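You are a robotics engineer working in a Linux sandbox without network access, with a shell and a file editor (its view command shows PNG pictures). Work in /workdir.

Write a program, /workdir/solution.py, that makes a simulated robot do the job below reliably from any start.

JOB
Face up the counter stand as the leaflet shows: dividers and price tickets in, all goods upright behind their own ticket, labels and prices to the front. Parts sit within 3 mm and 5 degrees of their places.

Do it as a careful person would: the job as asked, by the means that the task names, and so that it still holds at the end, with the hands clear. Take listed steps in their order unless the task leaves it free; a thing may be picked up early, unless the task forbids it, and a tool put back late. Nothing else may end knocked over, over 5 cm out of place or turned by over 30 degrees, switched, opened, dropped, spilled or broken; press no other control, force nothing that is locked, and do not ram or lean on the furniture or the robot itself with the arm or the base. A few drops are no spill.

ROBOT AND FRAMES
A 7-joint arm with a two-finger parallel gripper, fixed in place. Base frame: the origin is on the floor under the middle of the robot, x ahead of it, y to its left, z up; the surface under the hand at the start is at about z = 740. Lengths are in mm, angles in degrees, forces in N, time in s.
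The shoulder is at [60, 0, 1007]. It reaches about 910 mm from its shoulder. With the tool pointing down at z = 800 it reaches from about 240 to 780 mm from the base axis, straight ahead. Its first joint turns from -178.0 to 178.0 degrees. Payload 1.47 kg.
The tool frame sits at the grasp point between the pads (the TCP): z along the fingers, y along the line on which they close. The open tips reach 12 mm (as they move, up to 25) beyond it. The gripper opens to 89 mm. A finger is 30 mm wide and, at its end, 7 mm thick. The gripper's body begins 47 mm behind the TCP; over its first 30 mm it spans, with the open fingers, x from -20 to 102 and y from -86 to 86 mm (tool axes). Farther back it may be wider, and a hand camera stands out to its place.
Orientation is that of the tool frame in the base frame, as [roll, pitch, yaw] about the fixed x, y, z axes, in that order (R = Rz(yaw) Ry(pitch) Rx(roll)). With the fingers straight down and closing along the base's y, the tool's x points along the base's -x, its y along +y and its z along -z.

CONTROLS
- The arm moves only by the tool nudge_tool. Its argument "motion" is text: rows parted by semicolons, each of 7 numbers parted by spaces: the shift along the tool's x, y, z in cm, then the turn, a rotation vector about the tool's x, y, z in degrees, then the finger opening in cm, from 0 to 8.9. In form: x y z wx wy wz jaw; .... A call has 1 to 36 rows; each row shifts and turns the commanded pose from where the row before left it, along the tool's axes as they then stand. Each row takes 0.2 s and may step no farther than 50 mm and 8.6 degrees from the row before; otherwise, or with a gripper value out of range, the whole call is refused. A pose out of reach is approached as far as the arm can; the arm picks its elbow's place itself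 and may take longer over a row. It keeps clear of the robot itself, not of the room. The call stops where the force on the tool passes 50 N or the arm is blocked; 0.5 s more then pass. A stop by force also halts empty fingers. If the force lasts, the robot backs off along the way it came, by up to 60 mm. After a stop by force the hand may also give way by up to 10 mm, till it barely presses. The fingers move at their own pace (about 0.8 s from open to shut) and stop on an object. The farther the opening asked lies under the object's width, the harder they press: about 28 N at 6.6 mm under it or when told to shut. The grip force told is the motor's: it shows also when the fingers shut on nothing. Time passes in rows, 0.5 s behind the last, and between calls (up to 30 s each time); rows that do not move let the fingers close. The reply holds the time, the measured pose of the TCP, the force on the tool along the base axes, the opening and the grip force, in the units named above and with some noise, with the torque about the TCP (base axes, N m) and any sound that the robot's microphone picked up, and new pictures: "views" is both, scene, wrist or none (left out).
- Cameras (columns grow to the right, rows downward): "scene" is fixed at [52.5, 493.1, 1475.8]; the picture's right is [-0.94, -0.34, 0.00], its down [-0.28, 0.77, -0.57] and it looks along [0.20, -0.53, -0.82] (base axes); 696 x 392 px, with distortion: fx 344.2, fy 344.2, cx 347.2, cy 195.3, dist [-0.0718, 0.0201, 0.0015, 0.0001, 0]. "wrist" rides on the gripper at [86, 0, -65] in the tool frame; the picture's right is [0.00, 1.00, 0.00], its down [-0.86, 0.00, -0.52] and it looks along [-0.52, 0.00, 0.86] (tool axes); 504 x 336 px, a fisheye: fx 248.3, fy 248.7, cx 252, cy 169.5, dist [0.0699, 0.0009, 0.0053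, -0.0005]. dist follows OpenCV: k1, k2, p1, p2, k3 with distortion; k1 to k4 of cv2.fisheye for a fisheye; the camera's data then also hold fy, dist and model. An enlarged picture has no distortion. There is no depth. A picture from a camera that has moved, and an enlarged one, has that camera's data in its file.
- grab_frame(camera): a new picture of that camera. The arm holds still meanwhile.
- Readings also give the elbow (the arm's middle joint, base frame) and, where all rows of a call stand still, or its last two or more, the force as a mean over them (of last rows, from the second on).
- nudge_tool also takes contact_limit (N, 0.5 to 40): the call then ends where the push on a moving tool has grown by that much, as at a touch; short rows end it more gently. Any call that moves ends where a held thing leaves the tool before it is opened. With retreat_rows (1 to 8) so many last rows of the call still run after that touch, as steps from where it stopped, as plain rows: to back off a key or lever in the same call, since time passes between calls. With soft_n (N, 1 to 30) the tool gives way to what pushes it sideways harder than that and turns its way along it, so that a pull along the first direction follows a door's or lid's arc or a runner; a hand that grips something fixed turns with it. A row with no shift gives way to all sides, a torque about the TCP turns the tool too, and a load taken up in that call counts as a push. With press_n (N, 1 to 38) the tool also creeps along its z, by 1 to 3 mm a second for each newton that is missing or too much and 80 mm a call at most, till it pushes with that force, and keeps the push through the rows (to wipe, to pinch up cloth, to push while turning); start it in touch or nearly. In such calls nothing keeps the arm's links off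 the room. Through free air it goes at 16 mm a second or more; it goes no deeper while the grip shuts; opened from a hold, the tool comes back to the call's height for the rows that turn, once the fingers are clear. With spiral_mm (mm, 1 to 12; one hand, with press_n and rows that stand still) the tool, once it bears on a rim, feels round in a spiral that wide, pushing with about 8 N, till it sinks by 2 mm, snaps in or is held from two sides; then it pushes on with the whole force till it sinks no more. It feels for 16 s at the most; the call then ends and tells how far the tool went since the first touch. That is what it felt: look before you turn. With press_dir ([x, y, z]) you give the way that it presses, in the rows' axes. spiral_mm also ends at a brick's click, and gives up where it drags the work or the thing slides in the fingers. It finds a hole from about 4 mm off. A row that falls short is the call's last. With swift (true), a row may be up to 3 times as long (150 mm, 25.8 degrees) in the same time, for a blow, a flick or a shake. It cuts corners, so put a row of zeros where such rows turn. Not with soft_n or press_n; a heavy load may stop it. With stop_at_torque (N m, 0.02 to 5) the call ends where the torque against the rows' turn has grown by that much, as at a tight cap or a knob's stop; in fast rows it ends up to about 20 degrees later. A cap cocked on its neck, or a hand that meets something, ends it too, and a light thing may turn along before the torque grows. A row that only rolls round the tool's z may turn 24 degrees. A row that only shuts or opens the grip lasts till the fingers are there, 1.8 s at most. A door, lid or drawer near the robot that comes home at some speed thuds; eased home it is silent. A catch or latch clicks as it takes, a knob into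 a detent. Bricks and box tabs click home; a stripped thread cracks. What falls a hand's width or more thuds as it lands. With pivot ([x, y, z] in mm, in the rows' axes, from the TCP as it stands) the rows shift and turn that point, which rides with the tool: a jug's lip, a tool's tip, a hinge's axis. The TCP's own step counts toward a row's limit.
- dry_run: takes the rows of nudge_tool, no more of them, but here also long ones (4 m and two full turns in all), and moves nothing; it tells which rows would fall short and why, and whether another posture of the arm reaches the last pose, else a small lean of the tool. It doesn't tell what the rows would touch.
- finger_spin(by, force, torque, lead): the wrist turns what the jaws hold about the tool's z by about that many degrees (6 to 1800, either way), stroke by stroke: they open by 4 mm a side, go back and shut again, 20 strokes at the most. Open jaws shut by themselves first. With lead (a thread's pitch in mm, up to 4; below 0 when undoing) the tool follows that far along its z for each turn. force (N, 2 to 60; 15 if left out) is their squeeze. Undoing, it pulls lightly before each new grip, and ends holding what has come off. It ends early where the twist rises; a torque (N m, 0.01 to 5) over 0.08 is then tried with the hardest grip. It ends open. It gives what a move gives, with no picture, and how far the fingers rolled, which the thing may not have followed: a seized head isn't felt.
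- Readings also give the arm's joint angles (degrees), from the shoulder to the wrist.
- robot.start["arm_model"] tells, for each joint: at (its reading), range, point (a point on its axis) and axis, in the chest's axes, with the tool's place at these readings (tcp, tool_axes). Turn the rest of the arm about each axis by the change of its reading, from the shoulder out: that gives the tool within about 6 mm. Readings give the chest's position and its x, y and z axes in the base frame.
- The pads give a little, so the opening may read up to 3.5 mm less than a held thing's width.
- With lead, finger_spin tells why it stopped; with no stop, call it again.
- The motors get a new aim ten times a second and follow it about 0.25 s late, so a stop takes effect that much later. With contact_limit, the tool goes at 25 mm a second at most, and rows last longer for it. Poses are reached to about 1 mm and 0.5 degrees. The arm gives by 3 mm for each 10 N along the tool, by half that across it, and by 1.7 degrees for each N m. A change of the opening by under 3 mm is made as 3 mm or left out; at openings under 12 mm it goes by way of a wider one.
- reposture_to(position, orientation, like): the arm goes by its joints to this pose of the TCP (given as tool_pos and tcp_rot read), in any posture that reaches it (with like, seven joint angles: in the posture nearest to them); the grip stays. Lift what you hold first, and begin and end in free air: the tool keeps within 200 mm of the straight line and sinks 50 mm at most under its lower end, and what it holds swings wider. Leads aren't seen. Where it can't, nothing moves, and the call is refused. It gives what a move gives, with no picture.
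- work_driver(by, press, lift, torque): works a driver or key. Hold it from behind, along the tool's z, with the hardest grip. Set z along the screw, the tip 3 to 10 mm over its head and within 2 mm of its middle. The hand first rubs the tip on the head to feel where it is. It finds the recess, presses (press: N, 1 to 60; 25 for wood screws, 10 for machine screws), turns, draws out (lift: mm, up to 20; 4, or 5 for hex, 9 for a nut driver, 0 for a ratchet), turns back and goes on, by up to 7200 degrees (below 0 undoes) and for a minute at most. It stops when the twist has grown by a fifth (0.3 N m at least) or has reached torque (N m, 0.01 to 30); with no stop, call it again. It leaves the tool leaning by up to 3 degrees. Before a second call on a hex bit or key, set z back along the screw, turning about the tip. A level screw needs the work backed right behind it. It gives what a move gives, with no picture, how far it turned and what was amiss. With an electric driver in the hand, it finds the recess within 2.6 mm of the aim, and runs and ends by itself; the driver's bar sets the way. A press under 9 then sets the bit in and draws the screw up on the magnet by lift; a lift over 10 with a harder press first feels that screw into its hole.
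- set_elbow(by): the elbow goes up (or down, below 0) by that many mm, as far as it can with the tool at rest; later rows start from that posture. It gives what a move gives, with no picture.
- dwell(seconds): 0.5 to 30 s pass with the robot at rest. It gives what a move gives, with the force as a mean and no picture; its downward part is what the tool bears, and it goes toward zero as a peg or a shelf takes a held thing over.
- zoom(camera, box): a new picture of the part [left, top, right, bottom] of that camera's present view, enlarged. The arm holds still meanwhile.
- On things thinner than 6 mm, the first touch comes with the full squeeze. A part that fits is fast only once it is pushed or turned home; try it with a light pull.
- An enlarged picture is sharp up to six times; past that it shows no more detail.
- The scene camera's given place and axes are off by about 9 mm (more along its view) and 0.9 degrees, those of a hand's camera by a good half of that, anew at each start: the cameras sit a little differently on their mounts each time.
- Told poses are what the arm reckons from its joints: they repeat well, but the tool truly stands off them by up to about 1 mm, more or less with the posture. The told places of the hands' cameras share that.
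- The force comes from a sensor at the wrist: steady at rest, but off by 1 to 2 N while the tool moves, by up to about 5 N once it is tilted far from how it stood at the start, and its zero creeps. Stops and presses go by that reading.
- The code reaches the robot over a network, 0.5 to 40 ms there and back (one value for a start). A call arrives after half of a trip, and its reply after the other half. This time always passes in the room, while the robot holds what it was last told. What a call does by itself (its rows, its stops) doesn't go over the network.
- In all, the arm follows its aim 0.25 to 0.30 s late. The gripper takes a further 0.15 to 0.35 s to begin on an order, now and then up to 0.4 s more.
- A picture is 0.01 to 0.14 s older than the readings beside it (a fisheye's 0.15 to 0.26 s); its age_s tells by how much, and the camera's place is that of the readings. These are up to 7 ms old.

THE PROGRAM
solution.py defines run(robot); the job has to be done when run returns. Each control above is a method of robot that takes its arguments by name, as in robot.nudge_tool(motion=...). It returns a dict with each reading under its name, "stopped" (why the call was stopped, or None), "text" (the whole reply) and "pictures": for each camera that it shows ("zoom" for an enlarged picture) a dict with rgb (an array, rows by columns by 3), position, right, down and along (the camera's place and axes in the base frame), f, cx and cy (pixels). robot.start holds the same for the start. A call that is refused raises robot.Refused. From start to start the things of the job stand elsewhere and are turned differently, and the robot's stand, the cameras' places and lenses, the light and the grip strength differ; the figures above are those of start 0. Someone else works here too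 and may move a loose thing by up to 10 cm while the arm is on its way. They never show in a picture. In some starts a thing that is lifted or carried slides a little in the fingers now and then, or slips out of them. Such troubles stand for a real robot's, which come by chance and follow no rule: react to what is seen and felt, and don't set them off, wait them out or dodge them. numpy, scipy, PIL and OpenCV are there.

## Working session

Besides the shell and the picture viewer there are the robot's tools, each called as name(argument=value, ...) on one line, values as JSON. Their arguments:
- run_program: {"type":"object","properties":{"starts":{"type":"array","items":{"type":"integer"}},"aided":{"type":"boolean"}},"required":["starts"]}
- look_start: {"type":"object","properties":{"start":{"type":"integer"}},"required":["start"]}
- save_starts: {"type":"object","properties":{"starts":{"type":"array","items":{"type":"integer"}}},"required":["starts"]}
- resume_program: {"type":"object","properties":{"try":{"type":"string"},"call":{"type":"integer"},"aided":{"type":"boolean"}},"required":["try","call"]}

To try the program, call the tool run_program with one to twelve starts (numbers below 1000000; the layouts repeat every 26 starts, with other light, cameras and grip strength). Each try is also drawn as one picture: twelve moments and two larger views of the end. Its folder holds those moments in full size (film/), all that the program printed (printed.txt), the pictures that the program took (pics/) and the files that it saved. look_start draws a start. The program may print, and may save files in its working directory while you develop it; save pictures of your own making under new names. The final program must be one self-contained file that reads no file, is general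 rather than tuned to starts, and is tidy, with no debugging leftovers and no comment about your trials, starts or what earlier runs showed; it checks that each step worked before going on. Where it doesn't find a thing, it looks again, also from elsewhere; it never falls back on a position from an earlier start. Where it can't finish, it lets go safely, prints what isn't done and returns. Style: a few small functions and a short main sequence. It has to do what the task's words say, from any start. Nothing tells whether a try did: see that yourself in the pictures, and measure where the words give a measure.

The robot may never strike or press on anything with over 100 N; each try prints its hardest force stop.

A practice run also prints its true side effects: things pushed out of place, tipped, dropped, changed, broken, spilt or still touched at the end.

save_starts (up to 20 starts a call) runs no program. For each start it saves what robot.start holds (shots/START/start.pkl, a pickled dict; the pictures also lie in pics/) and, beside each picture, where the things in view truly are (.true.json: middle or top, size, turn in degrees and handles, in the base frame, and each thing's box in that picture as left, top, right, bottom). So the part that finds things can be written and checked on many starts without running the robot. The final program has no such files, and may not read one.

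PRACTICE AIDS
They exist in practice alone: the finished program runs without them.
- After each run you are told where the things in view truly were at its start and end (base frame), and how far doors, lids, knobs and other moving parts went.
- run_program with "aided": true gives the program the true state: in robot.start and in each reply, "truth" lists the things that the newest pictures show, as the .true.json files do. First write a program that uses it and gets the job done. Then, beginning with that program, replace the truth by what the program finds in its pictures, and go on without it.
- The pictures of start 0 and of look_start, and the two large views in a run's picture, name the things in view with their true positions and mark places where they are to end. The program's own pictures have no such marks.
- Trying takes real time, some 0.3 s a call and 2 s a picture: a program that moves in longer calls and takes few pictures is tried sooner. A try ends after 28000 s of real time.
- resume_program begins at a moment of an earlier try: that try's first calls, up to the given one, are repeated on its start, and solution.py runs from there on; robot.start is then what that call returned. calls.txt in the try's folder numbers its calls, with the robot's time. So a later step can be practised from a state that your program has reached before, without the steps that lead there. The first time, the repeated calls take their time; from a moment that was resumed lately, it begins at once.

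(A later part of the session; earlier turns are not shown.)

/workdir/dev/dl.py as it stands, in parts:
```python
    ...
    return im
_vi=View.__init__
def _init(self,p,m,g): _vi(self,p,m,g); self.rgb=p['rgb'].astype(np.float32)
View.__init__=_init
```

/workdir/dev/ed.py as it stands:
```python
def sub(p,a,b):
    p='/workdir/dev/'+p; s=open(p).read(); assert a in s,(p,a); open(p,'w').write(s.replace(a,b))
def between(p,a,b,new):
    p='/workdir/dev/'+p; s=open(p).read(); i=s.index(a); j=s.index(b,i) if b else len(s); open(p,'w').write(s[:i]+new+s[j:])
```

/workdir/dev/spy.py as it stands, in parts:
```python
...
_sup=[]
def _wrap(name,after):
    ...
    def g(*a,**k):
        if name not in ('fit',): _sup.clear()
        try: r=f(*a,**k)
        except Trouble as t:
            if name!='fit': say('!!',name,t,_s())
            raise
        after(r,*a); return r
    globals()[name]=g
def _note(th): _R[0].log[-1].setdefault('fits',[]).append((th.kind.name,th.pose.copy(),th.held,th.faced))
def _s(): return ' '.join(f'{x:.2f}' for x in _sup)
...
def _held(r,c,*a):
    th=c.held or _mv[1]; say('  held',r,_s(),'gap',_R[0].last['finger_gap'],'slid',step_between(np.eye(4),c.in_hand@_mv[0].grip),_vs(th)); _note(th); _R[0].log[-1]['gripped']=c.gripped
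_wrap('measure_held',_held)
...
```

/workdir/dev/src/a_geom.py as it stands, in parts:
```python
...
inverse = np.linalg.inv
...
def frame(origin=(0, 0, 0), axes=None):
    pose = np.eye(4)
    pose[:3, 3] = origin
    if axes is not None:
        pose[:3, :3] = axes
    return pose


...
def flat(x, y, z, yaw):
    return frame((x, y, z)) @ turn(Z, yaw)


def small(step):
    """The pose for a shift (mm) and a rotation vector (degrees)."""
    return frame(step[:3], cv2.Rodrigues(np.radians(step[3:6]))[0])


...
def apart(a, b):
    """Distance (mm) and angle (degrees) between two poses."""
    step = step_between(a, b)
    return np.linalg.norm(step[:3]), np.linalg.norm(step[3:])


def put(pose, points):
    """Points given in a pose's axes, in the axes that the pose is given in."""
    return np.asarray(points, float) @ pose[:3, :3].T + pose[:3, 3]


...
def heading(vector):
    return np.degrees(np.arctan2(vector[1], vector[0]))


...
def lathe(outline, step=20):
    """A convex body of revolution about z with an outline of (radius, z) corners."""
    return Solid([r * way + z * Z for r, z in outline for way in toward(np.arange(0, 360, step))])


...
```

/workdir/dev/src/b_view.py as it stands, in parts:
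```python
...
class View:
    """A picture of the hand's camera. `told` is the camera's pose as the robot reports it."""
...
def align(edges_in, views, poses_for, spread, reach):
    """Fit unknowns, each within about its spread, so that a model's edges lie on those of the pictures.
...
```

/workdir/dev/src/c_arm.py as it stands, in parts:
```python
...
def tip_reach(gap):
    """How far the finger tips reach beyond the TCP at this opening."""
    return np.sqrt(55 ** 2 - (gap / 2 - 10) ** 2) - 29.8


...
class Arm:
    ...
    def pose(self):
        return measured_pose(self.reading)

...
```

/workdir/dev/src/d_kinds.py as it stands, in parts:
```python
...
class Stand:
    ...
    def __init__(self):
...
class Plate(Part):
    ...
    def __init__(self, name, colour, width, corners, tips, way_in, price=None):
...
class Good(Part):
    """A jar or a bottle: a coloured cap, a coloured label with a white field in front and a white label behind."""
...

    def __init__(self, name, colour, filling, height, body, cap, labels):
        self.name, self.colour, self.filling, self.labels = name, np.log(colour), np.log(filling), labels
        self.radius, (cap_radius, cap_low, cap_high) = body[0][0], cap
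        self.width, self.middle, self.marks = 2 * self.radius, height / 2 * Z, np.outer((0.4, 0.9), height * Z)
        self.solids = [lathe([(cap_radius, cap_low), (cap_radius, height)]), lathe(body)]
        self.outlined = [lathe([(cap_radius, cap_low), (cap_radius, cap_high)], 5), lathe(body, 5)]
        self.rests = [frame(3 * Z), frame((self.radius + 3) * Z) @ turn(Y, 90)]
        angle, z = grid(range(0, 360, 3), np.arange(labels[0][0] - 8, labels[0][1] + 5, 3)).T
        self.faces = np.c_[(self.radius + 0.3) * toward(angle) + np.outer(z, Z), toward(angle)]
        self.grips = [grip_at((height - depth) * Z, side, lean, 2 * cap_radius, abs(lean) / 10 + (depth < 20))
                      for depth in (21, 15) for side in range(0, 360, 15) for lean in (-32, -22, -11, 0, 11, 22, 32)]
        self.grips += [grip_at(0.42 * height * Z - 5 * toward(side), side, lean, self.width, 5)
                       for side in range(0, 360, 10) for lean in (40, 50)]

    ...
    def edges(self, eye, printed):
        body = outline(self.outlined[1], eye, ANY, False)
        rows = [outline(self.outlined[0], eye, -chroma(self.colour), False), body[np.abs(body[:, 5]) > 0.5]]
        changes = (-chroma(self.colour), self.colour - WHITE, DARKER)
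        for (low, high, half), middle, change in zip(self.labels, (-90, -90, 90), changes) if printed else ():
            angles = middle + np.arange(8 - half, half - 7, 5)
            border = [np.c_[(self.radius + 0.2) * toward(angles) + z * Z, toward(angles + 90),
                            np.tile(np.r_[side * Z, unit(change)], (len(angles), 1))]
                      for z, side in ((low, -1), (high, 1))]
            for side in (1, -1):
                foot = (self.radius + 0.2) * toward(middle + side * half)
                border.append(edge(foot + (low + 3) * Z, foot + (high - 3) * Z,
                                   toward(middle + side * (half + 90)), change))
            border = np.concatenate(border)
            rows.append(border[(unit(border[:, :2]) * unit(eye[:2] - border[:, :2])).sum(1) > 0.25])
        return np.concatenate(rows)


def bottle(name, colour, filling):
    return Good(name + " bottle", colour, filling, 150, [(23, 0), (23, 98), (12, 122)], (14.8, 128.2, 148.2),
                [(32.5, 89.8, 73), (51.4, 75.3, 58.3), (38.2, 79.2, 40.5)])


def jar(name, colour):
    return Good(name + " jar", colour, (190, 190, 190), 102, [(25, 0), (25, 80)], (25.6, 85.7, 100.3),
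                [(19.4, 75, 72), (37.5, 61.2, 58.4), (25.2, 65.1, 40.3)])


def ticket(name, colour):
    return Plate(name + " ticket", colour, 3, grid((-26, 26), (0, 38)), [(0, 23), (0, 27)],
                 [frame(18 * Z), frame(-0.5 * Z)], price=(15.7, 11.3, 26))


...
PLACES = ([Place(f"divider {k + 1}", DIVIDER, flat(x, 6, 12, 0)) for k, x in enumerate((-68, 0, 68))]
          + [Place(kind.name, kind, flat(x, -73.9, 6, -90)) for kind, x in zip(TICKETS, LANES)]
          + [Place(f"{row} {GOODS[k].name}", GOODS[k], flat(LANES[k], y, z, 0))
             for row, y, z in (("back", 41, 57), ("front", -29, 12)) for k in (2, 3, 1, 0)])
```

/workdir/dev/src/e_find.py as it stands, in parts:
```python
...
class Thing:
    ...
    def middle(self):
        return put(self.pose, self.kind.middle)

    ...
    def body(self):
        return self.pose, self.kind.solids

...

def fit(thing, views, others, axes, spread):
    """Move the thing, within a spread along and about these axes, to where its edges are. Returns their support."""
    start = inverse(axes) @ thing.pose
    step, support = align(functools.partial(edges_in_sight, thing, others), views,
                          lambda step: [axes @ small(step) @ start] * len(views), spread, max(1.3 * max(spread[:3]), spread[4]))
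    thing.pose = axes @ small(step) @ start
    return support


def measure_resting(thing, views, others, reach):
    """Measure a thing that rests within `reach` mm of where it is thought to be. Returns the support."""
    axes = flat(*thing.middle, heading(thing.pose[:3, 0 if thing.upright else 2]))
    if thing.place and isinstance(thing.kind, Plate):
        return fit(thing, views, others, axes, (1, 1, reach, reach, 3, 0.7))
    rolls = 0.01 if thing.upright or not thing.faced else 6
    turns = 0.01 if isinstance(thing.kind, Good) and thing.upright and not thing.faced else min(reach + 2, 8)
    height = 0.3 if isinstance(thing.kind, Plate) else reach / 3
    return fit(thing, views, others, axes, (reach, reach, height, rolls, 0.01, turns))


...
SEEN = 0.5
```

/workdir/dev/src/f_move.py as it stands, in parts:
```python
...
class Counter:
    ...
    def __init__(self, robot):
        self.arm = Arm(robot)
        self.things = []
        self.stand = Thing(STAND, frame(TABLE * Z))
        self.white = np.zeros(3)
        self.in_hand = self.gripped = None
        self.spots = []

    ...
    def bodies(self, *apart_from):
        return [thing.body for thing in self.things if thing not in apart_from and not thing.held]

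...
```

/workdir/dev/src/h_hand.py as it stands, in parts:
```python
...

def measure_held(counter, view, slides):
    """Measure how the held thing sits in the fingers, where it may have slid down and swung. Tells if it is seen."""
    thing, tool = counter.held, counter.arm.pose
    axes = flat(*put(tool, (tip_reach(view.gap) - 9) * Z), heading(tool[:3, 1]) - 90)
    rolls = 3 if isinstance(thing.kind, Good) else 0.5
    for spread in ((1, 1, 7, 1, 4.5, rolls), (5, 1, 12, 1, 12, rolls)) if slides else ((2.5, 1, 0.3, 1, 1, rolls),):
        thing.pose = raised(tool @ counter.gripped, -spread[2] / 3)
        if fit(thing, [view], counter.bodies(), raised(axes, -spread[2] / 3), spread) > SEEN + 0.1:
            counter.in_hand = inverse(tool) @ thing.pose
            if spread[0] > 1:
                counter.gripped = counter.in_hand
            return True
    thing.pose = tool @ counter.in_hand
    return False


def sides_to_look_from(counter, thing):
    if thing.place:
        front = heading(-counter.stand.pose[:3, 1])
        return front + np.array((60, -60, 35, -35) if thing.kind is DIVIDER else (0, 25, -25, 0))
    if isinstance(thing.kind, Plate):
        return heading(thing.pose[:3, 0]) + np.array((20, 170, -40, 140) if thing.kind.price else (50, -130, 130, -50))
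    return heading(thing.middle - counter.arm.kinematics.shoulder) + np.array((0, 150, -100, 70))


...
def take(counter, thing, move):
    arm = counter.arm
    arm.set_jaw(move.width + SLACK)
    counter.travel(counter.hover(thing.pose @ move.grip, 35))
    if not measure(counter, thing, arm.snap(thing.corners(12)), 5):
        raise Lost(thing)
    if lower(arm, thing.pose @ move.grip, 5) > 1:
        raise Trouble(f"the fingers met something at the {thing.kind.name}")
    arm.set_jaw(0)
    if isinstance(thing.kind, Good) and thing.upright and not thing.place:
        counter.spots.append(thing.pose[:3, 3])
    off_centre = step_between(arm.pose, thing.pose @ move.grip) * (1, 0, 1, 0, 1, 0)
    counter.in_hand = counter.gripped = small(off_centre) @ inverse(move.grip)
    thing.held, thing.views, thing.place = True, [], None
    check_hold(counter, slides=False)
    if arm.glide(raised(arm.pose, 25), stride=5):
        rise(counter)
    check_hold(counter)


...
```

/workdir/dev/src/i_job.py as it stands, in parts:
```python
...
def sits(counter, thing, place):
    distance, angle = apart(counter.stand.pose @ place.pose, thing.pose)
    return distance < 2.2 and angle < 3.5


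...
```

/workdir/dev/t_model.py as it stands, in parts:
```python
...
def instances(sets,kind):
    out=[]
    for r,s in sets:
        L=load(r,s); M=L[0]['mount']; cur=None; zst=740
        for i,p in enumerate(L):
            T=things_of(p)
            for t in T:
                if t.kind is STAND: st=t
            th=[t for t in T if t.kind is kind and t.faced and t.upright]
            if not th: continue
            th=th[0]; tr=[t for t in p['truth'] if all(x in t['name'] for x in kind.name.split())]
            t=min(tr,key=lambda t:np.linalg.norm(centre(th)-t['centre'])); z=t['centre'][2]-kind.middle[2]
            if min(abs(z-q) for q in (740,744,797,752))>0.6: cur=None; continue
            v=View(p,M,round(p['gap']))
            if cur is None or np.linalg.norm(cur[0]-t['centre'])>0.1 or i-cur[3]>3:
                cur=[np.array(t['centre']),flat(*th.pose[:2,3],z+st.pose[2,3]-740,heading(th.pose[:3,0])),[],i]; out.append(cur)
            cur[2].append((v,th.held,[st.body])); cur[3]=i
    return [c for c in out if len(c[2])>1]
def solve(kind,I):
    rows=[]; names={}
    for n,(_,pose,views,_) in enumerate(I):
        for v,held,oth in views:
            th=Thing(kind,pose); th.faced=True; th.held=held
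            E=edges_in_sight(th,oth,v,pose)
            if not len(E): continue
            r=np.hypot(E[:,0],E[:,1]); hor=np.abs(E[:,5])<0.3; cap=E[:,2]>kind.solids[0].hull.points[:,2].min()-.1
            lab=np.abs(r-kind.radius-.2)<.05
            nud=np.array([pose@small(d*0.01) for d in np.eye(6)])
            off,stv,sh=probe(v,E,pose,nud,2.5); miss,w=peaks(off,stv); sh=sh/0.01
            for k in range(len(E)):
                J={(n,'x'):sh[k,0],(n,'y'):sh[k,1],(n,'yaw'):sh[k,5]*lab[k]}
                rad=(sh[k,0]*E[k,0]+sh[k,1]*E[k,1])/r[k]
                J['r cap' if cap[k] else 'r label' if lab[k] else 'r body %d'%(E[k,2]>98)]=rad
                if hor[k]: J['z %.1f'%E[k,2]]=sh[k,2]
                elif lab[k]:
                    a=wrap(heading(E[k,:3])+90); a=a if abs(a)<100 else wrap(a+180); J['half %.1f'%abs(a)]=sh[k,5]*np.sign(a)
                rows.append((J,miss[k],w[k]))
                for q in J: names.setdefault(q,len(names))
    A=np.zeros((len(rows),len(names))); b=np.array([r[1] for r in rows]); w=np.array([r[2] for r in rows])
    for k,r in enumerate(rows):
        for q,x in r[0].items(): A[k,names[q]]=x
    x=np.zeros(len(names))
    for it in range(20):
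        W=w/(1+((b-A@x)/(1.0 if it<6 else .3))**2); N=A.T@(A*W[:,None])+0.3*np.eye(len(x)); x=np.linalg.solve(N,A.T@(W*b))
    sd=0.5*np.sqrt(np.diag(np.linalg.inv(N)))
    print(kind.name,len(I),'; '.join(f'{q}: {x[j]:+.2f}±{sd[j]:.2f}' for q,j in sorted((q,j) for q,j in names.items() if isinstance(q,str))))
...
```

```bash
cd /workdir/dev; python - <<'E'
from ed import *
sub('src/d_kinds.py','''        self.radius, (cap_radius, cap_low, cap_high) = body[0][0], cap
''','''        self.radius, (cap_radius, height) = body[0][0], cap[-1]
''')
sub('src/d_kinds.py','''        self.solids = [lathe([(cap_radius, cap_low), (cap_radius, height)]), lathe(body)]
        self.outlined = [lathe([(cap_radius, cap_low), (cap_radius, cap_high)], 5), lathe(body, 5)]
''','''        self.solids, self.outlined = ([lathe(cap, step), lathe(body, step)] for step in (20, 5))
''')
sub('src/d_kinds.py','def __init__(self, name, colour, filling, height, body, cap, labels):','def __init__(self, name, colour, filling, body, cap, labels):')
between('src/d_kinds.py','def bottle(','def ticket(','''def bottle(name, colour, filling):
    return Good(name + " bottle", colour, filling, [(23.1, 0), (23.1, 99), (12, 123)], [(14.9, 130.5), (14.9, 149.5)],
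                [(34.3, 90.8, 72.6), (52.4, 76.2, 58.8), (39.2, 80.2, 39.5)])


def jar(name, colour):
    return Good(name + " jar", colour, (190, 190, 190), [(25.1, 0), (25.1, 81)], [(25.6, 86.6), (25.6, 101.5)],
                [(20.3, 75.9, 72), (38.4, 62.1, 58.3), (26, 66, 40)])


''')
sub('src/d_kinds.py','(self.radius + 0.2)','self.radius')
sub('t_model.py','r-kind.radius-.2)<.05','r-kind.radius)<.05')
sub('t_model.py',"lab=np.abs(r-kind.radius)<.05","lab=(np.abs(r-kind.radius)<.05)&E[:,9:].any(1)")
sub('t_model.py',"z=t['centre'][2]-kind.middle[2]","z=t['centre'][2]-round(kind.middle[2])")
E
python t_model.py "[(22,27),(23,27),(23,30)]"
```

```text
vinegar bottle 20 half 39.5: -1.29±0.44; half 58.8: +0.03±0.14; half 72.6: -0.05±0.14; r body 0: +0.11±0.02; r body 1: -0.28±0.03; r cap: -0.05±0.02; r label: -0.06±0.03; z 130.5: -0.01±0.04; z 149.5: -0.35±0.05; z 34.3: -0.02±0.09; z 52.4: -0.02±0.07; z 76.2: -0.10±0.07; z 90.8: -0.04±0.07
sugar jar 6 half 40.0: -0.98±0.65; half 58.3: -0.08±0.14; half 72.0: -0.09±0.13; r body 0: +0.09±0.03; r cap: -0.06±0.03; r label: +0.08±0.05; z 101.5: -0.25±0.06; z 20.3: +0.09±0.19; z 26.0: -0.06±0.91; z 38.4: -0.06±0.17; z 62.1: +0.00±0.15; z 66.0: +0.10±0.83; z 75.9: -0.04±0.13; z 86.6: -0.23±0.10
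salt jar 3 half 40.0: +0.04±0.23; half 58.3: -0.09±0.47; half 72.0: -0.34±0.50; r body 0: +0.10±0.04; r cap: -0.07±0.05; r label: +0.20±0.07; z 101.5: -0.07±0.09; z 20.3: +0.36±0.24; z 26.0: +0.03±0.38; z 38.4: +0.45±0.23; z 62.1: +0.34±0.21; z 66.0: +0.25±0.28; z 75.9: +0.26±0.19; z 86.6: +0.02±0.13
```

```bash
cd /workdir/dev; python - <<'E'
from ed import *
sub('src/d_kinds.py','(14.9, 149.5)','(14.9, 149.2)')
sub('src/d_kinds.py','[(25.6, 86.6), (25.6, 101.5)]','[(25.6, 86.5), (25.6, 101.3)]')
between('src/e_find.py','def fit(','def measure_resting','''def fit(thing, views, others, axes, spread):
    """Move the thing, within a spread along and about these axes, to where its edges are. Returns their support.

    Edges close by are taken unless those farther off bear it out clearly better."""
    start = inverse(axes) @ thing.pose
    near, far = (align(functools.partial(edges_in_sight, thing, others), views,
                       lambda step: [axes @ small(step) @ start] * len(views), spread, reach)
                 for reach in (0, max(1.3 * max(spread[:3]), spread[4])))
    step, support = far if far[1] > near[1] + 0.05 else near
    thing.pose = axes @ small(step) @ start
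    return support


''')
sub('src/e_find.py','(1, 1, reach, reach, 3, 0.7)','(1, 1, reach, reach / 2, 1.5, 0.7)')
sub('src/i_job.py','''    distance, angle = apart(counter.stand.pose @ place.pose, thing.pose)
''','''    middle = frame(thing.kind.middle)
    distance, angle = apart(counter.stand.pose @ place.pose @ middle, thing.pose @ middle)
''')
between('src/h_hand.py','def measure_held(','def sides_to','''def measure_held(counter, view, slides):
    """Measure how the held thing sits in the fingers, where it may have slid down and swung. Tells if it is seen."""
    thing, tool = counter.held, counter.arm.pose
    axes = flat(*put(tool, (tip_reach(view.gap) - 9) * Z), heading(tool[:3, 1]) - 90)
    rolls = 4 if isinstance(thing.kind, Good) else 0.5
    for spread in ((1, 1, 9, 1, 4.5, rolls), (5, 1, 14, 1, 12, rolls)) if slides else ((2, 1, 0.3, 1, 0.5, rolls),):
        thing.pose = tool @ counter.in_hand
        if fit(thing, [view], counter.bodies(), axes, spread) > SEEN + 0.1:
            counter.in_hand = inverse(tool) @ thing.pose
            return True
    thing.pose = tool @ counter.in_hand
    return False


''')
sub('src/h_hand.py','counter.in_hand = counter.gripped = ','counter.in_hand = ')
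sub('src/f_move.py','self.in_hand = self.gripped = None','self.in_hand = None')
sub('spy.py',"; _R[0].log[-1]['gripped']=c.gripped","")
sub('spy.py',"        if name not in ('fit',): _sup.clear()\n","""        if name not in ('fit',): _sup.clear()
        if name in ('measure','measure_stand','measure_held'): _snap(name,a,k)
""")
sub('spy.py','def _note(th)','''_vi=View.__init__
def _init(s,*a): _vi(s,*a); s.n=len(_R[0].log)-1
View.__init__=_init
def _snap(name,a,k):
    c=a[0]; args=[('thing',c.things.index(x)) if isinstance(x,Thing) else ('view',x.n) if isinstance(x,View) else x for x in a[1:]]
    _R[0].log[-1].setdefault('calls',[]).append(dict(name=name,args=args,kw=k,in_hand=c.in_hand,tool=c.arm.pose,
        things=[(t.kind.name,t.pose.copy(),t.faced,t.held,PLACES.index(t.place) if t.place else None,[v.n for v in t.views]) for t in c.things]))
def _note(th)''')
E
cd ..; sh dev/mk.sh
```

```text
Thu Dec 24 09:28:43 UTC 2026
```

run_program(starts=[27,30,31], aided=true)

```text
start 27: the program ran to its end; ended at 254 s after 167 calls; force stops 0; side effects: none; picture: runs/024_start27/film.png
truly, at the start (base frame, mm): counter stand middle [340.0, 484.0, 802.0], turned -53.0 degrees; lane divider middle [123.0, 368.0, 787.0], turned 47.0 degrees; lane divider middle [148.0, 394.0, 787.0], turned 47.0 degrees; lane divider middle [173.0, 420.0, 787.0], turned 47.0 degrees; soy sauce price ticket middle [308.0, 284.0, 764.0], turned -43.0 degrees; small soy sauce bottle middle [14.0, 580.0, 767.0], turned 45.0 degrees; small soy sauce bottle middle [527.0, 209.0, 819.0], turned 125.0 degrees; vinegar price ticket middle [213.0, 291.0, 764.0], turned -43.0 degrees; small vinegar bottle middle [81.0, 654.0, 819.0], turned -120.0 degrees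; small vinegar bottle middle [453.0, 141.0, 767.0], turned -135.0 degrees; sugar price ticket middle [267.0, 240.0, 764.0], turned -43.0 degrees; small sugar jar middle [126.0, 590.0, 795.0], turned 91.0 degrees; small sugar jar middle [467.0, 268.0, 795.0], turned 175.0 degrees; salt price ticket middle [254.0, 335.0, 764.0], turned -43.0 degrees; small salt jar middle [22.0, 713.0, 795.0], turned 85.0 degrees; small salt jar middle [586.0, 149.0, 795.0], turned -100.0 degrees
truly, at the end (base frame, mm): counter stand middle [340.0, 484.0, 802.0], turned -53.0 degrees; lane divider middle [385.0, 432.0, 794.0], turned -53.0 degrees; lane divider middle [345.0, 487.0, 794.0], turned -54.0 degrees; lane divider middle [305.0, 542.0, 794.0], turned -54.0 degrees; soy sauce price ticket middle [308.0, 284.0, 764.0], turned -43.0 degrees; small soy sauce bottle middle [14.0, 580.0, 767.0], turned 45.0 degrees; small soy sauce bottle middle [527.0, 209.0, 819.0], turned 125.0 degrees; vinegar price ticket middle [213.0, 291.0, 764.0], turned -43.0 degrees; small vinegar bottle middle [81.0, 654.0, 819.0], turned -120.0 degrees; small vinegar bottle middle [453.0, 141.0, 767.0], turned -135.0 degrees; sugar price ticket middle [267.0, 240.0, 764.0], turned -43.0 degrees; small sugar jar middle [126.0, 590.0, 795.0], turned 91.0 degrees; small sugar jar middle [467.0, 268.0, 795.0], turned 175.0 degrees; salt price ticket middle [254.0, 335.0, 764.0], turned -43.0 degrees; small salt jar middle [22.0, 713.0, 795.0], turned 85.0 degrees; small salt jar middle [586.0, 149.0, 795.0], turned -100.0 degrees
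soy sauce ticket: the soy sauce ticket is not where it was
soy sauce ticket: no soy sauce ticket was found
soy sauce ticket: no soy sauce ticket was found
soy sauce ticket: no soy sauce ticket was found
soy sauce ticket: no soy sauce ticket was found
soy sauce ticket: no soy sauce ticket was found
soy sauce ticket: no soy sauce ticket was found
soy sauce ticket: no soy sauce ticket was found
soy sauce ticket: no soy sauce ticket was found
soy sauce ticket: no soy sauce ticket was found

start 30: the program ran to its end; ended at 969 s after 638 calls; force stops 0; side effects: fu salt0 is still touched; picture: runs/024_start30/film.png
truly, at the start (base frame, mm): counter stand middle [531.0, 214.0, 802.0], turned -91.0 degrees; lane divider middle [288.0, 320.0, 787.0], turned 1.0 degrees; lane divider middle [324.0, 321.0, 787.0], turned 1.0 degrees; lane divider middle [360.0, 322.0, 787.0], turned 1.0 degrees; soy sauce price ticket middle [358.0, 130.0, 764.0], turned -89.0 degrees; small soy sauce bottle middle [370.0, 550.0, 767.0], turned 0.0 degrees; small soy sauce bottle middle [470.0, -75.0, 819.0], turned 80.0 degrees; vinegar price ticket middle [297.0, 202.0, 764.0], turned -89.0 degrees; small vinegar bottle middle [470.0, 555.0, 819.0], turned -165.0 degrees; small vinegar bottle middle [370.0, -70.0, 767.0], turned -180.0 degrees; sugar price ticket middle [299.0, 128.0, 764.0], turned -89.0 degrees; small sugar jar middle [470.0, 471.0, 795.0], turned -30.0 degrees; small sugar jar middle [470.0, 9.0, 795.0], turned 130.0 degrees; salt price ticket middle [357.0, 204.0, 764.0], turned -89.0 degrees; small salt jar middle [470.0, 639.0, 795.0], turned 40.0 degrees; small salt jar middle [469.0, -177.0, 795.0], turned -166.0 degrees
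truly, at the end (base frame, mm): counter stand middle [531.0, 214.0, 802.0], turned -91.0 degrees; lane divider middle [535.0, 146.0, 794.0], turned -91.0 degrees; lane divider middle [536.0, 214.0, 794.0], turned -91.0 degrees; lane divider middle [537.0, 282.0, 794.0], turned -91.0 degrees; soy sauce price ticket middle [458.0, 316.0, 765.0], turned -91.0 degrees; small soy sauce bottle middle [370.0, 550.0, 767.0], turned 0.0 degrees; small soy sauce bottle middle [573.0, 315.0, 872.0], turned -91.0 degrees; vinegar price ticket middle [457.0, 249.0, 765.0], turned -92.0 degrees; small vinegar bottle middle [572.0, 247.0, 872.0], turned -90.0 degrees; small vinegar bottle middle [370.0, -70.0, 767.0], turned -180.0 degrees; sugar price ticket middle [456.0, 181.0, 765.0], turned -91.0 degrees; small sugar jar middle [502.0, 180.0, 803.0], turned -90.0 degrees; small sugar jar middle [571.0, 180.0, 848.0], turned -91.0 degrees; salt price ticket middle [455.0, 113.0, 765.0], turned -91.0 degrees; small salt jar middle [443.0, 597.0, 1024.0], turned 40.0 degrees; small salt jar middle [570.0, 110.0, 848.0], turned -90.0 degrees
divider 1: the divider is not where it was
front salt jar: the arm refused a move: it found no way there; nothing moved
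front salt jar: the arm refused a move: it found no way there; nothing moved
front salt jar: the arm refused a move: it found no way there; nothing moved
front salt jar: the arm refused a move: it found no way there; nothing moved
front salt jar: the arm refused a move: it found no way there; nothing moved
front salt jar: the arm refused a move: it found no way there; nothing moved
front salt jar: the arm refused a move: it found no way there; nothing moved
front salt jar: the arm refused a move: it found no way there; nothing moved
front salt jar: the arm refused a move: it found no way there; nothing moved
front salt jar: the arm refused a move: it found no way there; nothing moved

start 31: the program ran to its end; ended at 884 s after 570 calls; force stops 0; side effects: fu salt0 is still touched; picture: runs/024_start31/film.png
truly, at the start (base frame, mm): counter stand middle [312.0, 484.0, 802.0], turned -40.0 degrees; lane divider middle [97.0, 404.0, 787.0], turned 47.0 degrees; lane divider middle [122.0, 431.0, 787.0], turned 47.0 degrees; lane divider middle [146.0, 457.0, 787.0], turned 47.0 degrees; soy sauce price ticket middle [283.0, 323.0, 764.0], turned -43.0 degrees; small soy sauce bottle middle [-21.0, 615.0, 767.0], turned 45.0 degrees; small soy sauce bottle middle [491.0, 244.0, 819.0], turned 125.0 degrees; vinegar price ticket middle [188.0, 329.0, 764.0], turned -43.0 degrees; small vinegar bottle middle [46.0, 689.0, 819.0], turned -120.0 degrees; small vinegar bottle middle [417.0, 177.0, 767.0], turned -135.0 degrees; sugar price ticket middle [243.0, 279.0, 764.0], turned -43.0 degrees; small sugar jar middle [105.0, 630.0, 795.0], turned 15.0 degrees; small sugar jar middle [432.0, 303.0, 795.0], turned 175.0 degrees; salt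 price ticket middle [229.0, 373.0, 764.0], turned -43.0 degrees; small salt jar middle [-13.0, 749.0, 795.0], turned 85.0 degrees; small salt jar middle [551.0, 185.0, 795.0], turned -100.0 degrees
truly, at the end (base frame, mm): small soy sauce bottle middle [-21.0, 615.0, 767.0], turned 45.0 degrees; small salt jar middle [-8.0, 699.0, 1022.0], turned 85.0 degrees; grey goods tray middle [11.0, 654.0, 746.0], turned -45.0 degrees; leaflet middle [267.0, 908.0, 873.0], turned -53.0 degrees
front salt jar: the arm refused a move: it found no way there; nothing moved
front salt jar: the arm refused a move: it found no way there; nothing moved
front salt jar: the arm refused a move: it found no way there; nothing moved
front salt jar: the arm refused a move: it found no way there; nothing moved
front salt jar: the arm refused a move: it found no way there; nothing moved
front salt jar: the arm refused a move: it found no way there; nothing moved
front salt jar: the arm refused a move: it found no way there; nothing moved
front salt jar: the arm refused a move: it found no way there; nothing moved
front salt jar: the arm refused a move: it found no way there; nothing moved
front salt jar: the arm refused a move: it found no way there; nothing moved
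```

```bash
cd /workdir; for s in 27 30 31; do echo == $s; cut -c1-150 runs/024_start$s/log.txt | grep  "SITS\|STOP\|SOUND\|!!\|SEARCH\|False" | grep -v "!! \(inspect\|take\)" | uniq -f 3; done; grep -A4 "SITS divider 3" runs/024_start27/log.txt; tail -14 runs/024_start30/log.txt | head -5; tail -20 runs/024_start30/calls.txt | cut -c1-250
```

```text
== 27
   112 #73   p21   SITS divider 1 True [ 0.7  0.2 -0.4 -0.4 -0.5  0.3]
   169 #107  p29   SITS divider 2 True [ 0.7 -0.5 -1.2 -0.6 -0.6  0.2]
   218 #141  p37   SITS divider 3 True [ 1.  -0.7 -1.5 -0.5 -0.6  0.5]
   236 #155  p40   STOP nudge_tool stopped in row 6: the held thing left the tool; the commanded pose is now the measured one
   254 #167  p43   SEARCHED soy sauce ticket []
== 30
    71 #48   p15     measure divider False 0.03  err [-1.4 -0.3  0.1] yaw 0.7 tilt 0.0/0
    88 #58   p18   SEARCHED divider [(array([290., 320., 784.]), np.True_), (array([326., 321., 784.]), np.True_), (array([359., 323., 785.]), np.True
   146 #91   p26   SITS divider 1 True [ 0.6 -0.8 -1.1 -0.6 -0.7  0.1]
   166 #104  p29     held False 0.56 gap 4.0 slid [-0.   0.  -0.3 -0.  -0.1  0. ] err [-0.3 -0.8 -0.7] yaw 0.1 tilt 0.1/0
   204 #125  p34   SITS divider 2 True [ 0.  -0.6 -1.3 -0.8 -0.8 -0.1]
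   252 #159  p42   SITS divider 3 True [ 0.6 -0.7 -1.5 -0.8 -0.8  0.2]
   303 #193  p50   SITS soy sauce ticket True [-0.4  0.5 -1.  -0.5 -0.1 -0.1]
   307 #197  p51     measure vinegar ticket False 0.43  err [-1.9  2.1  0. ] yaw -1.0 tilt 0.0/0
   359 #232  p59   SITS vinegar ticket True [-0.7 -1.2 -0.6 -0.5  0.9 -0.4]
   406 #266  p67   SITS sugar ticket True [-0.4 -0.8 -0.9 -0.2  0.1 -0.3]
   450 #298  p75   SITS salt ticket True [-0.8 -1.1 -0.5 -0.1  1.  -0.3]
   506 #331  p83   SITS back sugar jar True [-1.1 -0.7  0.6  0.  -0.   0.3]
   567 #370  p92   SITS back salt jar True [ 1.   0.2  0.3  0.  -0.   1.1]
   612 #401  p100  SITS back vinegar bottle True [-0.1 -0.4 -0.4 -0.   0.  -0.2]
   668 #436  p108  SITS back soy sauce bottle False [-8.3  5.3  1.3  0.  -0.   1.3]
   706 #461  p115  SITS back soy sauce bottle False [-0.1 -0.7  1.4 -0.   0.  -4. ]
   743 #486  p122  SITS back soy sauce bottle False [ 0.7 -1.7  1.5 -0.   0.  -6.8]
   757 #494  p124    held False 0.56 gap 29.9 slid [-0.5  0.   0.6  0.  -0.1 -0. ] err [ 0.3 -0.6  0.4] yaw -11.8 tilt 0.0/0
   780 #511  p129  SITS back soy sauce bottle False [ 1.7 -1.2  1.2  0.  -0.  13.5]
   823 #535  p136  SITS back soy sauce bottle True [ 0.  -1.2  1.3  0.   0.   0.2]
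   887 #578  p145  SITS front sugar jar False [ 1.8 -0.9  0.2 -0.   0.  -4.1]
   927 #603  p152  SITS front sugar jar True [ 0.2  0.3  0.2  0.  -0.   0.6]
   966 #628  p157  !! leave the arm refused a move: it found no way there; nothing moved 
== 31
    91 #60   p18     held False 0.57 0.52 gap 3.9 slid [ 0.5  0.1  0.1 -0.2  0.  -0. ] err [ 0.2  0.7 -0.4] yaw 0.0 tilt 3.0/3
   116 #73   p21   SITS divider 1 True [ 0.5 -0.6 -1.3 -0.3 -0.6  0.2]
   165 #107  p29   SITS divider 2 True [ 0.6 -0.4 -1.  -0.2 -0.6  0.2]
   216 #141  p37   SITS divider 3 True [ 1.   0.4 -0.6 -0.1 -0.6  0.3]
   266 #175  p45   SITS soy sauce ticket True [-1.5  0.7 -0.5 -0.1  1.   0.1]
   320 #209  p53   SITS vinegar ticket True [-1.3 -0.5 -0.5  0.4  1.1 -0.1]
   375 #243  p61   SITS sugar ticket True [-1.  -0.9 -0.2  0.3  0.9 -0.2]
   434 #279  p69   SITS salt ticket True [-1.  -0.7 -0.5  0.4  0.9 -0.1]
   485 #312  p77   SITS back sugar jar True [-1.5  0.4  0.5  0.   0.  -0.8]
   537 #346  p85   SITS back salt jar True [ 0.9 -0.5  0.2 -0.  -0.   1.1]
   584 #377  p93   SITS back vinegar bottle True [-1.   1.2 -0.3  0.  -0.   0.3]
   637 #412  p101  SITS back soy sauce bottle False [-8.5 -3.1 -0.   0.   0.  -8. ]
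   676 #437  p108  SITS back soy sauce bottle True [-0.2 -0.9 -0.2  0.   0.  -1.6]
   742 #479  p117  SITS front sugar jar False [-1.3  2.1  0.2  0.  -0.   2.9]
   762 #489  p119    held False 0.00 gap 50.7 slid [-0.6  0.  -0.7  0.  -0.1 -0. ] err [-0.6 -0.6 -0.7] yaw -1.5 tilt 0.2/0
   791 #507  p124  SITS front sugar jar False [-2.3  0.8  0.1  0.  -0.   3.3]
   811 #517  p126    held False 0.00 gap 50.7 slid [ 0.6  0.   0.5 -0.   0.1 -0. ] err [ 0.7 -0.1 -1. ] yaw -1.0 tilt 0.1/0
   840 #535  p131  SITS front sugar jar True [ 0.8 -0.2  0.   0.  -0.   0.7]
   881 #560  p136  !! leave the arm refused a move: it found no way there; nothing moved 
   218 #141  p37   SITS divider 3 True [ 1.  -0.7 -1.5 -0.5 -0.6  0.5]
   222 #145  p38     measure soy sauce ticket True 0.73  err [0.4 1.1 0. ] yaw -0.5 tilt 0.0/0
   222 #145  p38     measure soy sauce ticket True 0.85 faced err [0.3 1.  0. ] yaw -0.4 tilt 0.0/0
   222 #145  p38   PLAN soy sauce ticket direct lean 0 side 90
   228 #150  p39     measure soy sauce ticket True 1.00 0.79 faced err [0.3 1.  0. ] yaw -0.4 tilt 0.0/0
   955 #620  p155    measure salt jar True 0.85 0.84 faced err [-1.  -0.5  0.3] yaw 0.1 tilt 0.0/0
   959 #622  p155    lower 0.0 off [-0.2 -0.1 -0.5] [-0.2 -0.   0. ] F [-0.1  0.4  0.1] 
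   961 #624  p156    held True 0.84 gap 50.4 slid [ 0.6 -0.3  0.6 -0.  -0.2 -0.2] err [-0.8 -0.8  0.1] yaw 0.1 tilt 0.3/0
   965 #627  p157    held True 0.83 gap 50.4 slid [ 0.8 -0.1  0.8  0.  -0.4 -0. ] err [-0.6 -1.3 -0.1] yaw -0.1 tilt 0.4/0
   966 #628  p157  !! leave the arm refused a move: it found no way there; nothing moved 
609 934.8 s zoom
610 936.1 s reposture_to
611 939.6 s reposture_to
612 940.6 s reposture_to
613 941.5 s nudge_tool
614 941.5 s zoom
615 945.3 s nudge_tool
616 946.5 s reposture_to
617 952.7 s reposture_to
618 953.8 s reposture_to
619 954.7 s nudge_tool
620 954.8 s zoom
621 957.3 s nudge_tool
622 959.1 s nudge_tool
623 961.4 s nudge_tool
624 961.4 s zoom
625 963.7 s nudge_tool
626 964.8 s nudge_tool
627 964.8 s zoom
628 966.5 s reposture_to
```

```bash
cd /workdir; awk '($1>=615 && $1<=710) || ($1>=825 && $1<=890)' runs/024_start30/log.txt | cut -c1-150; echo; awk '($1>=590 && $1<=640) || ($1>=680 && $1<=795)' runs/024_start31/log.txt | cut -c1-150
```

```text
   618 #405  p101    measure soy sauce bottle True 0.91  err [-0.2  0.5 -0.4] yaw -80.0 tilt 0.0/0
   618 #405  p101    measure soy sauce bottle True 0.92 faced err [-0.2  1.  -0.6] yaw -1.4 tilt 0.0/0
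   618 #405  p101  PLAN back soy sauce bottle direct lean 0 side 0
   627 #411  p102    measure soy sauce bottle True 0.76 0.81 faced err [-0.3  0.9 -0.4] yaw 0.4 tilt 0.0/0
   632 #413  p102    lower 0.0 off [-0.3 -0.   0.6] [0.1 0.  0. ] F [ 0.1  0.1 -0.5] 
   634 #415  p103    held True 0.83 gap 29.9 slid [-0.1 -0.8 -0.5 -0.4 -0.2 -1.5] err [-1.1  0.7 -0.4] yaw 1.9 tilt 0.5/0
   638 #418  p104    held True 0.83 gap 29.9 slid [-0.2 -0.3 -0.3 -0.1  0.5 -0.5] err [-0.5  0.6 -0.8] yaw 0.9 tilt 0.6/0
   647 #424  p105    held True 0.72 gap 29.5 slid [ 0.6 -0.5 -0.  -0.2  0.4  4.7] err [ 0.4  0.3 -0.6] yaw 0.5 tilt 0.1/1
   647 #424  p105    stand 0.91 err [ 1.3 -0.5  0.5] yaw 0.2 tilt 0.1/0
   653 #426  p105    lower 0.0 off [-0.6  0.3 -0.1] [-0.2 -0.1  0.3] F [ 0.1  0.2 -2.9] 
   653 #427  p106    held True 0.74 gap 29.5 slid [ 1.3 -0.3 -0.8 -0.4 -0.   4.1] err [ 0.3 -0.  -0.4] yaw 0.5 tilt 0.6/0
   653 #427  p106    stand 0.97 err [ 1.  -0.9  0.5] yaw 0.1 tilt 0.1/0
   657 #429  p106    lower 0.0 off [ 0.2 -0.2 -0.7] [0.  0.1 0.1] F [-0.1  0.1 -2.6] 
   668 #435  p107    stand 0.76 err [ 1.5 -1.6  0.5] yaw 0.0 tilt 0.1/0
   668 #436  p108    measure soy sauce bottle True 0.71 faced err [ 0.3 -1.6  1.1] yaw -22.1 tilt 0.1/0
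   668 #436  p108    measure soy sauce bottle True 0.76 faced err [ 0.3 -1.6  1.1] yaw -20.6 tilt 0.1/0
   668 #436  p108  SITS back soy sauce bottle False [-8.3  5.3  1.3  0.  -0.   1.3]
   668 #436  p108  PLAN back soy sauce bottle direct lean 0 side -165
   675 #440  p109    measure soy sauce bottle True 0.61 0.69 faced err [ 0.4 -0.7 -0.2] yaw -19.9 tilt 0.1/0
   680 #442  p109    lower 0.0 off [0.4 0.3 0.7] [ 0.2  0.1 -0.1] F [-0.1  0.1  0.1] 
   683 #444  p110    held True 0.66 gap 29.5 slid [-0.1 -1.1 -0.6 -0.6 -0.   0.7] err [ 0.1 -1.3 -0.2] yaw -20.5 tilt 0.2/0
   687 #447  p111    held True 0.66 gap 29.5 slid [ 0.1 -0.9 -0.8 -0.4 -0.3 -0.5] err [ 0.1 -1.3  0.2] yaw -19.3 tilt 0.3/0
   688 #449  p112    held True 0.63 gap 29.5 slid [-0.  -0.7 -0.8 -0.5 -0.2 -5.8] err [ 0.3 -1.   0.3] yaw -13.9 tilt 0.5/1
   688 #449  p112    stand 0.78 err [ 1.8 -0.9  0.5] yaw 0.2 tilt 0.1/0
   694 #451  p112    lower 0.0 off [ 0.1 -0.1 -0.1] [-0.1 -0.1  0.2] F [ 0.1  0.3 -3.1] 
   694 #452  p113    held True 0.61 gap 29.5 slid [ 0.3 -1.3 -1.  -0.9 -0.2 -4. ] err [-0.3 -0.7  0.1] yaw -15.8 tilt 0.4/0
   694 #452  p113    stand 0.98 err [ 1.6 -1.5  0.5] yaw 0.1 tilt 0.1/0
   698 #454  p113    lower 0.0 off [ 0.3  0.4 -1.1] [-0.1  0.1 -0. ] F [ 0.   0.5 -2.7] 
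   706 #460  p114    stand 0.70 err [ 1.7 -0.7  0.5] yaw 0.3 tilt 0.1/0
   706 #461  p115    measure soy sauce bottle True 0.70 faced err [ 0.5 -2.2  1.1] yaw -19.4 tilt 0.1/0
   706 #461  p115    measure soy sauce bottle True 0.69 faced err [ 0.5 -2.2  1.2] yaw -19.7 tilt 0.1/0
   706 #461  p115  SITS back soy sauce bottle False [-0.1 -0.7  1.4 -0.   0.  -4. ]
   706 #461  p115  PLAN back soy sauce bottle direct lean 0 side -165
   830 #540  p137    measure sugar jar True 0.85  err [-0.4 -1.1 -0.3] yaw 30.0 tilt 0.0/0
   838 #546  p138    measure sugar jar True 0.94 0.91  err [-0.2 -1.2 -0.1] yaw 30.0 tilt 0.0/0
   838 #546  p138    measure sugar jar True 0.95 0.93 faced err [-0.2 -1.2 -0.2] yaw 0.6 tilt 0.0/0
   838 #546  p138  PLAN front sugar jar direct lean 0 side 105
   849 #552  p139    measure sugar jar True 0.93 0.90 faced err [-0.2 -1.1 -0.4] yaw 0.8 tilt 0.0/0
   854 #554  p139    lower 0.0 off [ 0.6  0.2 -0.9] [ 0.2 -0.  -0.1] F [0.1 0.5 0.1] 
   856 #556  p140    held True 0.87 gap 50.8 slid [-0.3 -0.9  0.9 -0.5 -0.   0. ] err [-0.6 -0.9 -0.3] yaw 0.9 tilt 0.3/0
   859 #559  p141    held True 0.86 gap 50.8 slid [-0.  -0.5  0.8 -0.7 -0.1 -0.2] err [-0.4 -0.8 -0.6] yaw 1.1 tilt 0.5/0
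   865 #565  p142    held True 0.77 gap 50.8 slid [ 0.7 -0.3 -0.1 -0.9 -0.3 -0.2] err [0.4 0.  0.8] yaw 0.6 tilt 0.3/1
   865 #565  p142    stand 0.58 err [ 1.8 -1.   0.5] yaw 0.3 tilt 0.1/0
   873 #567  p142    lower 0.0 off [ 0.4 -0.1 -0.1] [0.3 0.1 0.2] F [ 0.4  0.5 -1.7] 
   873 #568  p143    held True 0.91 gap 50.8 slid [ 0.2 -0.3  0.5 -0.2 -0.  -2.1] err [ 0.4 -0.4  0.5] yaw 3.0 tilt 0.9/1
   873 #568  p143    stand 0.81 err [ 2.3 -1.4  0.5] yaw -0.3 tilt 0.1/0
   877 #570  p143    lower 0.0 off [ 0.2  0.3 -0.5] [-0.1  0.1 -0.2] F [-0.1 -0.2  1.4] 
   887 #577  p144    stand 0.87 err [ 1.4 -0.9  0.5] yaw 0.2 tilt 0.1/0
   887 #578  p145    measure sugar jar True 0.88 faced err [ 0.8 -0.3  0.2] yaw 0.4 tilt 0.1/0
   887 #578  p145    measure sugar jar True 0.89 faced err [ 0.8 -0.3  0.2] yaw -0.9 tilt 0.1/0
   887 #578  p145  SITS front sugar jar False [ 1.8 -0.9  0.2 -0.   0.  -4.1]
   887 #578  p145  PLAN front sugar jar direct lean 0 side -105

   592 #382  p94     measure soy sauce bottle True 0.89  err [ 0.  -1.1 -0.7] yaw -125.0 tilt 0.0/0
   592 #382  p94     measure soy sauce bottle True 0.87 faced err [ 0.1 -0.1 -1.1] yaw -0.1 tilt 0.0/0
   592 #382  p94   PLAN back soy sauce bottle direct lean 0 side -120
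   600 #388  p95     measure soy sauce bottle True 0.90 0.87 faced err [ 0.1 -0.  -1.3] yaw -0.4 tilt 0.0/0
   605 #390  p95     lower 0.0 off [ 0.4 -0.1  0.1] [-0.2 -0.3  0.2] F [-0.2 -0.3  0.6] 
   607 #392  p96     held True 0.82 gap 29.6 slid [-0.5 -0.1 -0.1  0.2  0.5 -0. ] err [ 0.1 -0.3 -1.1] yaw -0.6 tilt 0.3/0
   611 #395  p97     held True 0.81 gap 29.6 slid [-0.4 -0.1 -0.3  0.1  0.5 -0.5] err [-0.1  0.3 -0.8] yaw -0.1 tilt 0.2/0
   618 #400  p98     held True 0.79 gap 29.6 slid [-0.1  1.3 -1.4  0.4 -0.   1.9] err [-0.7  0.5  0.5] yaw -0.4 tilt 0.6/0
   618 #400  p98     stand 0.89 err [-0.5  0.7  0.1] yaw -0.1 tilt 0.1/0
   624 #402  p98     lower 0.0 off [-0.2  0.  -0.5] [0.2 0.2 0.2] F [-0.7 -0.1 -2.6] 
   624 #403  p99     held True 0.75 gap 29.6 slid [ 0.4  1.2 -1.4  0.5 -0.2  1.8] err [-0.8  0.1  0.8] yaw -0.1 tilt 0.3/0
   624 #403  p99     stand 0.78 err [-0.5  0.6  0.1] yaw -0.1 tilt 0.1/0
   628 #405  p99     lower 0.0 off [ 0.1  0.3 -1.5] [-0.3 -0.1 -0. ] F [-0.9 -0.3  2. ] 
   637 #411  p100    stand 0.74 err [-0.9 -0.3  0.1] yaw -0.2 tilt 0.1/0
   637 #412  p101    measure soy sauce bottle True 0.82 faced err [-1.1 -0.1 -0.7] yaw 0.5 tilt 0.1/0
   637 #412  p101    measure soy sauce bottle True 0.83 faced err [-1.1 -0.1 -0.7] yaw -2.1 tilt 0.1/0
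   637 #412  p101  SITS back soy sauce bottle False [-8.5 -3.1 -0.   0.   0.  -8. ]
   637 #412  p101  PLAN back soy sauce bottle direct lean 0 side 180
   683 #442  p109    measure sugar jar True 0.87  err [ 0.8  0.1 -0.8] yaw -15.0 tilt 0.0/0
   691 #448  p110    measure sugar jar True 0.87 0.74  err [ 0.5  0.4 -0.5] yaw -15.0 tilt 0.0/0
   691 #448  p110    measure sugar jar True 0.94 0.82 faced err [ 0.5  0.3 -0.6] yaw -0.8 tilt 0.0/0
   691 #448  p110  PLAN front sugar jar direct lean 0 side 75
   703 #454  p111    measure sugar jar True 0.83 0.83 faced err [ 0.5  0.4 -0.7] yaw -0.5 tilt 0.0/0
   708 #456  p111    lower 0.0 off [-0.1 -0.2  0.1] [ 0.2 -0.3  0.2] F [-0.6 -0.1  0. ] 
   710 #458  p112    held True 0.86 gap 50.7 slid [0.3 0.3 0.2 0.2 0.2 0.7] err [ 0.5  0.6 -0.8] yaw -1.1 tilt 0.5/0
   714 #461  p113    held True 0.84 gap 50.7 slid [ 0.1  0.6 -0.1  0.2  0.1  0.9] err [ 0.4  0.3 -0.4] yaw -1.3 tilt 0.5/0
   720 #466  p114    held True 0.71 gap 50.7 slid [-0.  -0.2 -0.7 -0.2  0.1 -0.1] err [ 0.2  0.7 -0. ] yaw -0.3 tilt 0.5/1
   720 #466  p114    stand 0.84 err [-0.   0.7  0.1] yaw -0.1 tilt 0.1/0
   727 #468  p114    lower 0.0 off [-0.2  0.2 -0.5] [-0.  -0.2 -0.2] F [-0.5 -0.2 -1.5] 
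   727 #469  p115    held True 0.79 gap 50.7 slid [-0.2 -0.3 -0.1 -0.9 -1.1  0.2] err [ 0.5 -0.8 -0.5] yaw -1.1 tilt 1.6/0
   727 #469  p115    stand 0.72 err [-0.1  0.1  0.1] yaw 0.2 tilt 0.1/0
   731 #471  p115    lower 0.0 off [ 0.7 -0.1 -1.2] [-0.   0.1 -0.2] F [-1.  -0.2  2.5] 
   742 #478  p116    stand 0.95 err [0.  0.4 0.1] yaw -0.2 tilt 0.1/0
   742 #479  p117    measure sugar jar True 0.90 faced err [-1.2 -0.2 -0.2] yaw -0.4 tilt 0.1/0
   742 #479  p117    measure sugar jar True 0.92 faced err [-1.3 -0.2 -0.2] yaw -0.3 tilt 0.1/0
   742 #479  p117  SITS front sugar jar False [-1.3  2.1  0.2  0.  -0.   2.9]
   742 #479  p117  PLAN front sugar jar direct lean 0 side 75
   755 #485  p118    measure sugar jar True 1.00 0.81 faced err [-1.   0.1 -0.7] yaw -1.4 tilt 0.1/0
   760 #487  p118    lower 0.0 off [ 0.3 -0.3  0.8] [-0.3 -0.1  0.1] F [-0.5 -0.2  0. ] 
   762 #489  p119    held False 0.00 gap 50.7 slid [-0.6  0.  -0.7  0.  -0.1 -0. ] err [-0.6 -0.6 -0.7] yaw -1.5 tilt 0.2/0
   767 #492  p120    held True 0.72 gap 50.7 slid [ 0.8 -0.1 -1.5  0.2 -1.2 -0.2] err [-0.7 -0.3  0.5] yaw -1.3 tilt 1.2/0
   768 #494  p121    held True 0.74 gap 50.7 slid [ 0.5 -0.1 -1.5  0.1 -0.2 -0.9] err [0.4 1.  0.1] yaw -0.3 tilt 0.8/1
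   768 #494  p121    stand 0.55 err [0.  0.9 0.1] yaw -0.1 tilt 0.1/0
   776 #496  p121    lower 0.0 off [ 0.  -0.3 -0.5] [-0.2 -0.1  0.1] F [-0.4 -0.1 -1.2] 
   776 #497  p122    held True 0.67 gap 50.7 slid [ 0.2  0.1 -0.9 -0.3 -1.2 -0.6] err [ 0.4 -0.2  0.4] yaw -0.5 tilt 1.3/0
   776 #497  p122    stand 0.80 err [-0.6 -0.9  0.1] yaw 0.4 tilt 0.1/0
   780 #499  p122    lower 0.0 off [ 0.2 -0.  -0.8] [0.3 0.  0.3] F [-0.5 -0.2 -0.3] 
   791 #506  p123    stand 0.95 err [0.  0.2 0.1] yaw -0.2 tilt 0.1/0
   791 #507  p124    measure sugar jar True 0.91 faced err [-0.8 -0.4 -0.4] yaw 0.0 tilt 0.1/0
   791 #507  p124    measure sugar jar True 0.92 faced err [-0.8 -0.4 -0.4] yaw 0.1 tilt 0.1/0
   791 #507  p124  SITS front sugar jar False [-2.3  0.8  0.1  0.  -0.   3.3]
   791 #507  p124  PLAN front sugar jar direct lean 0 side 75
```

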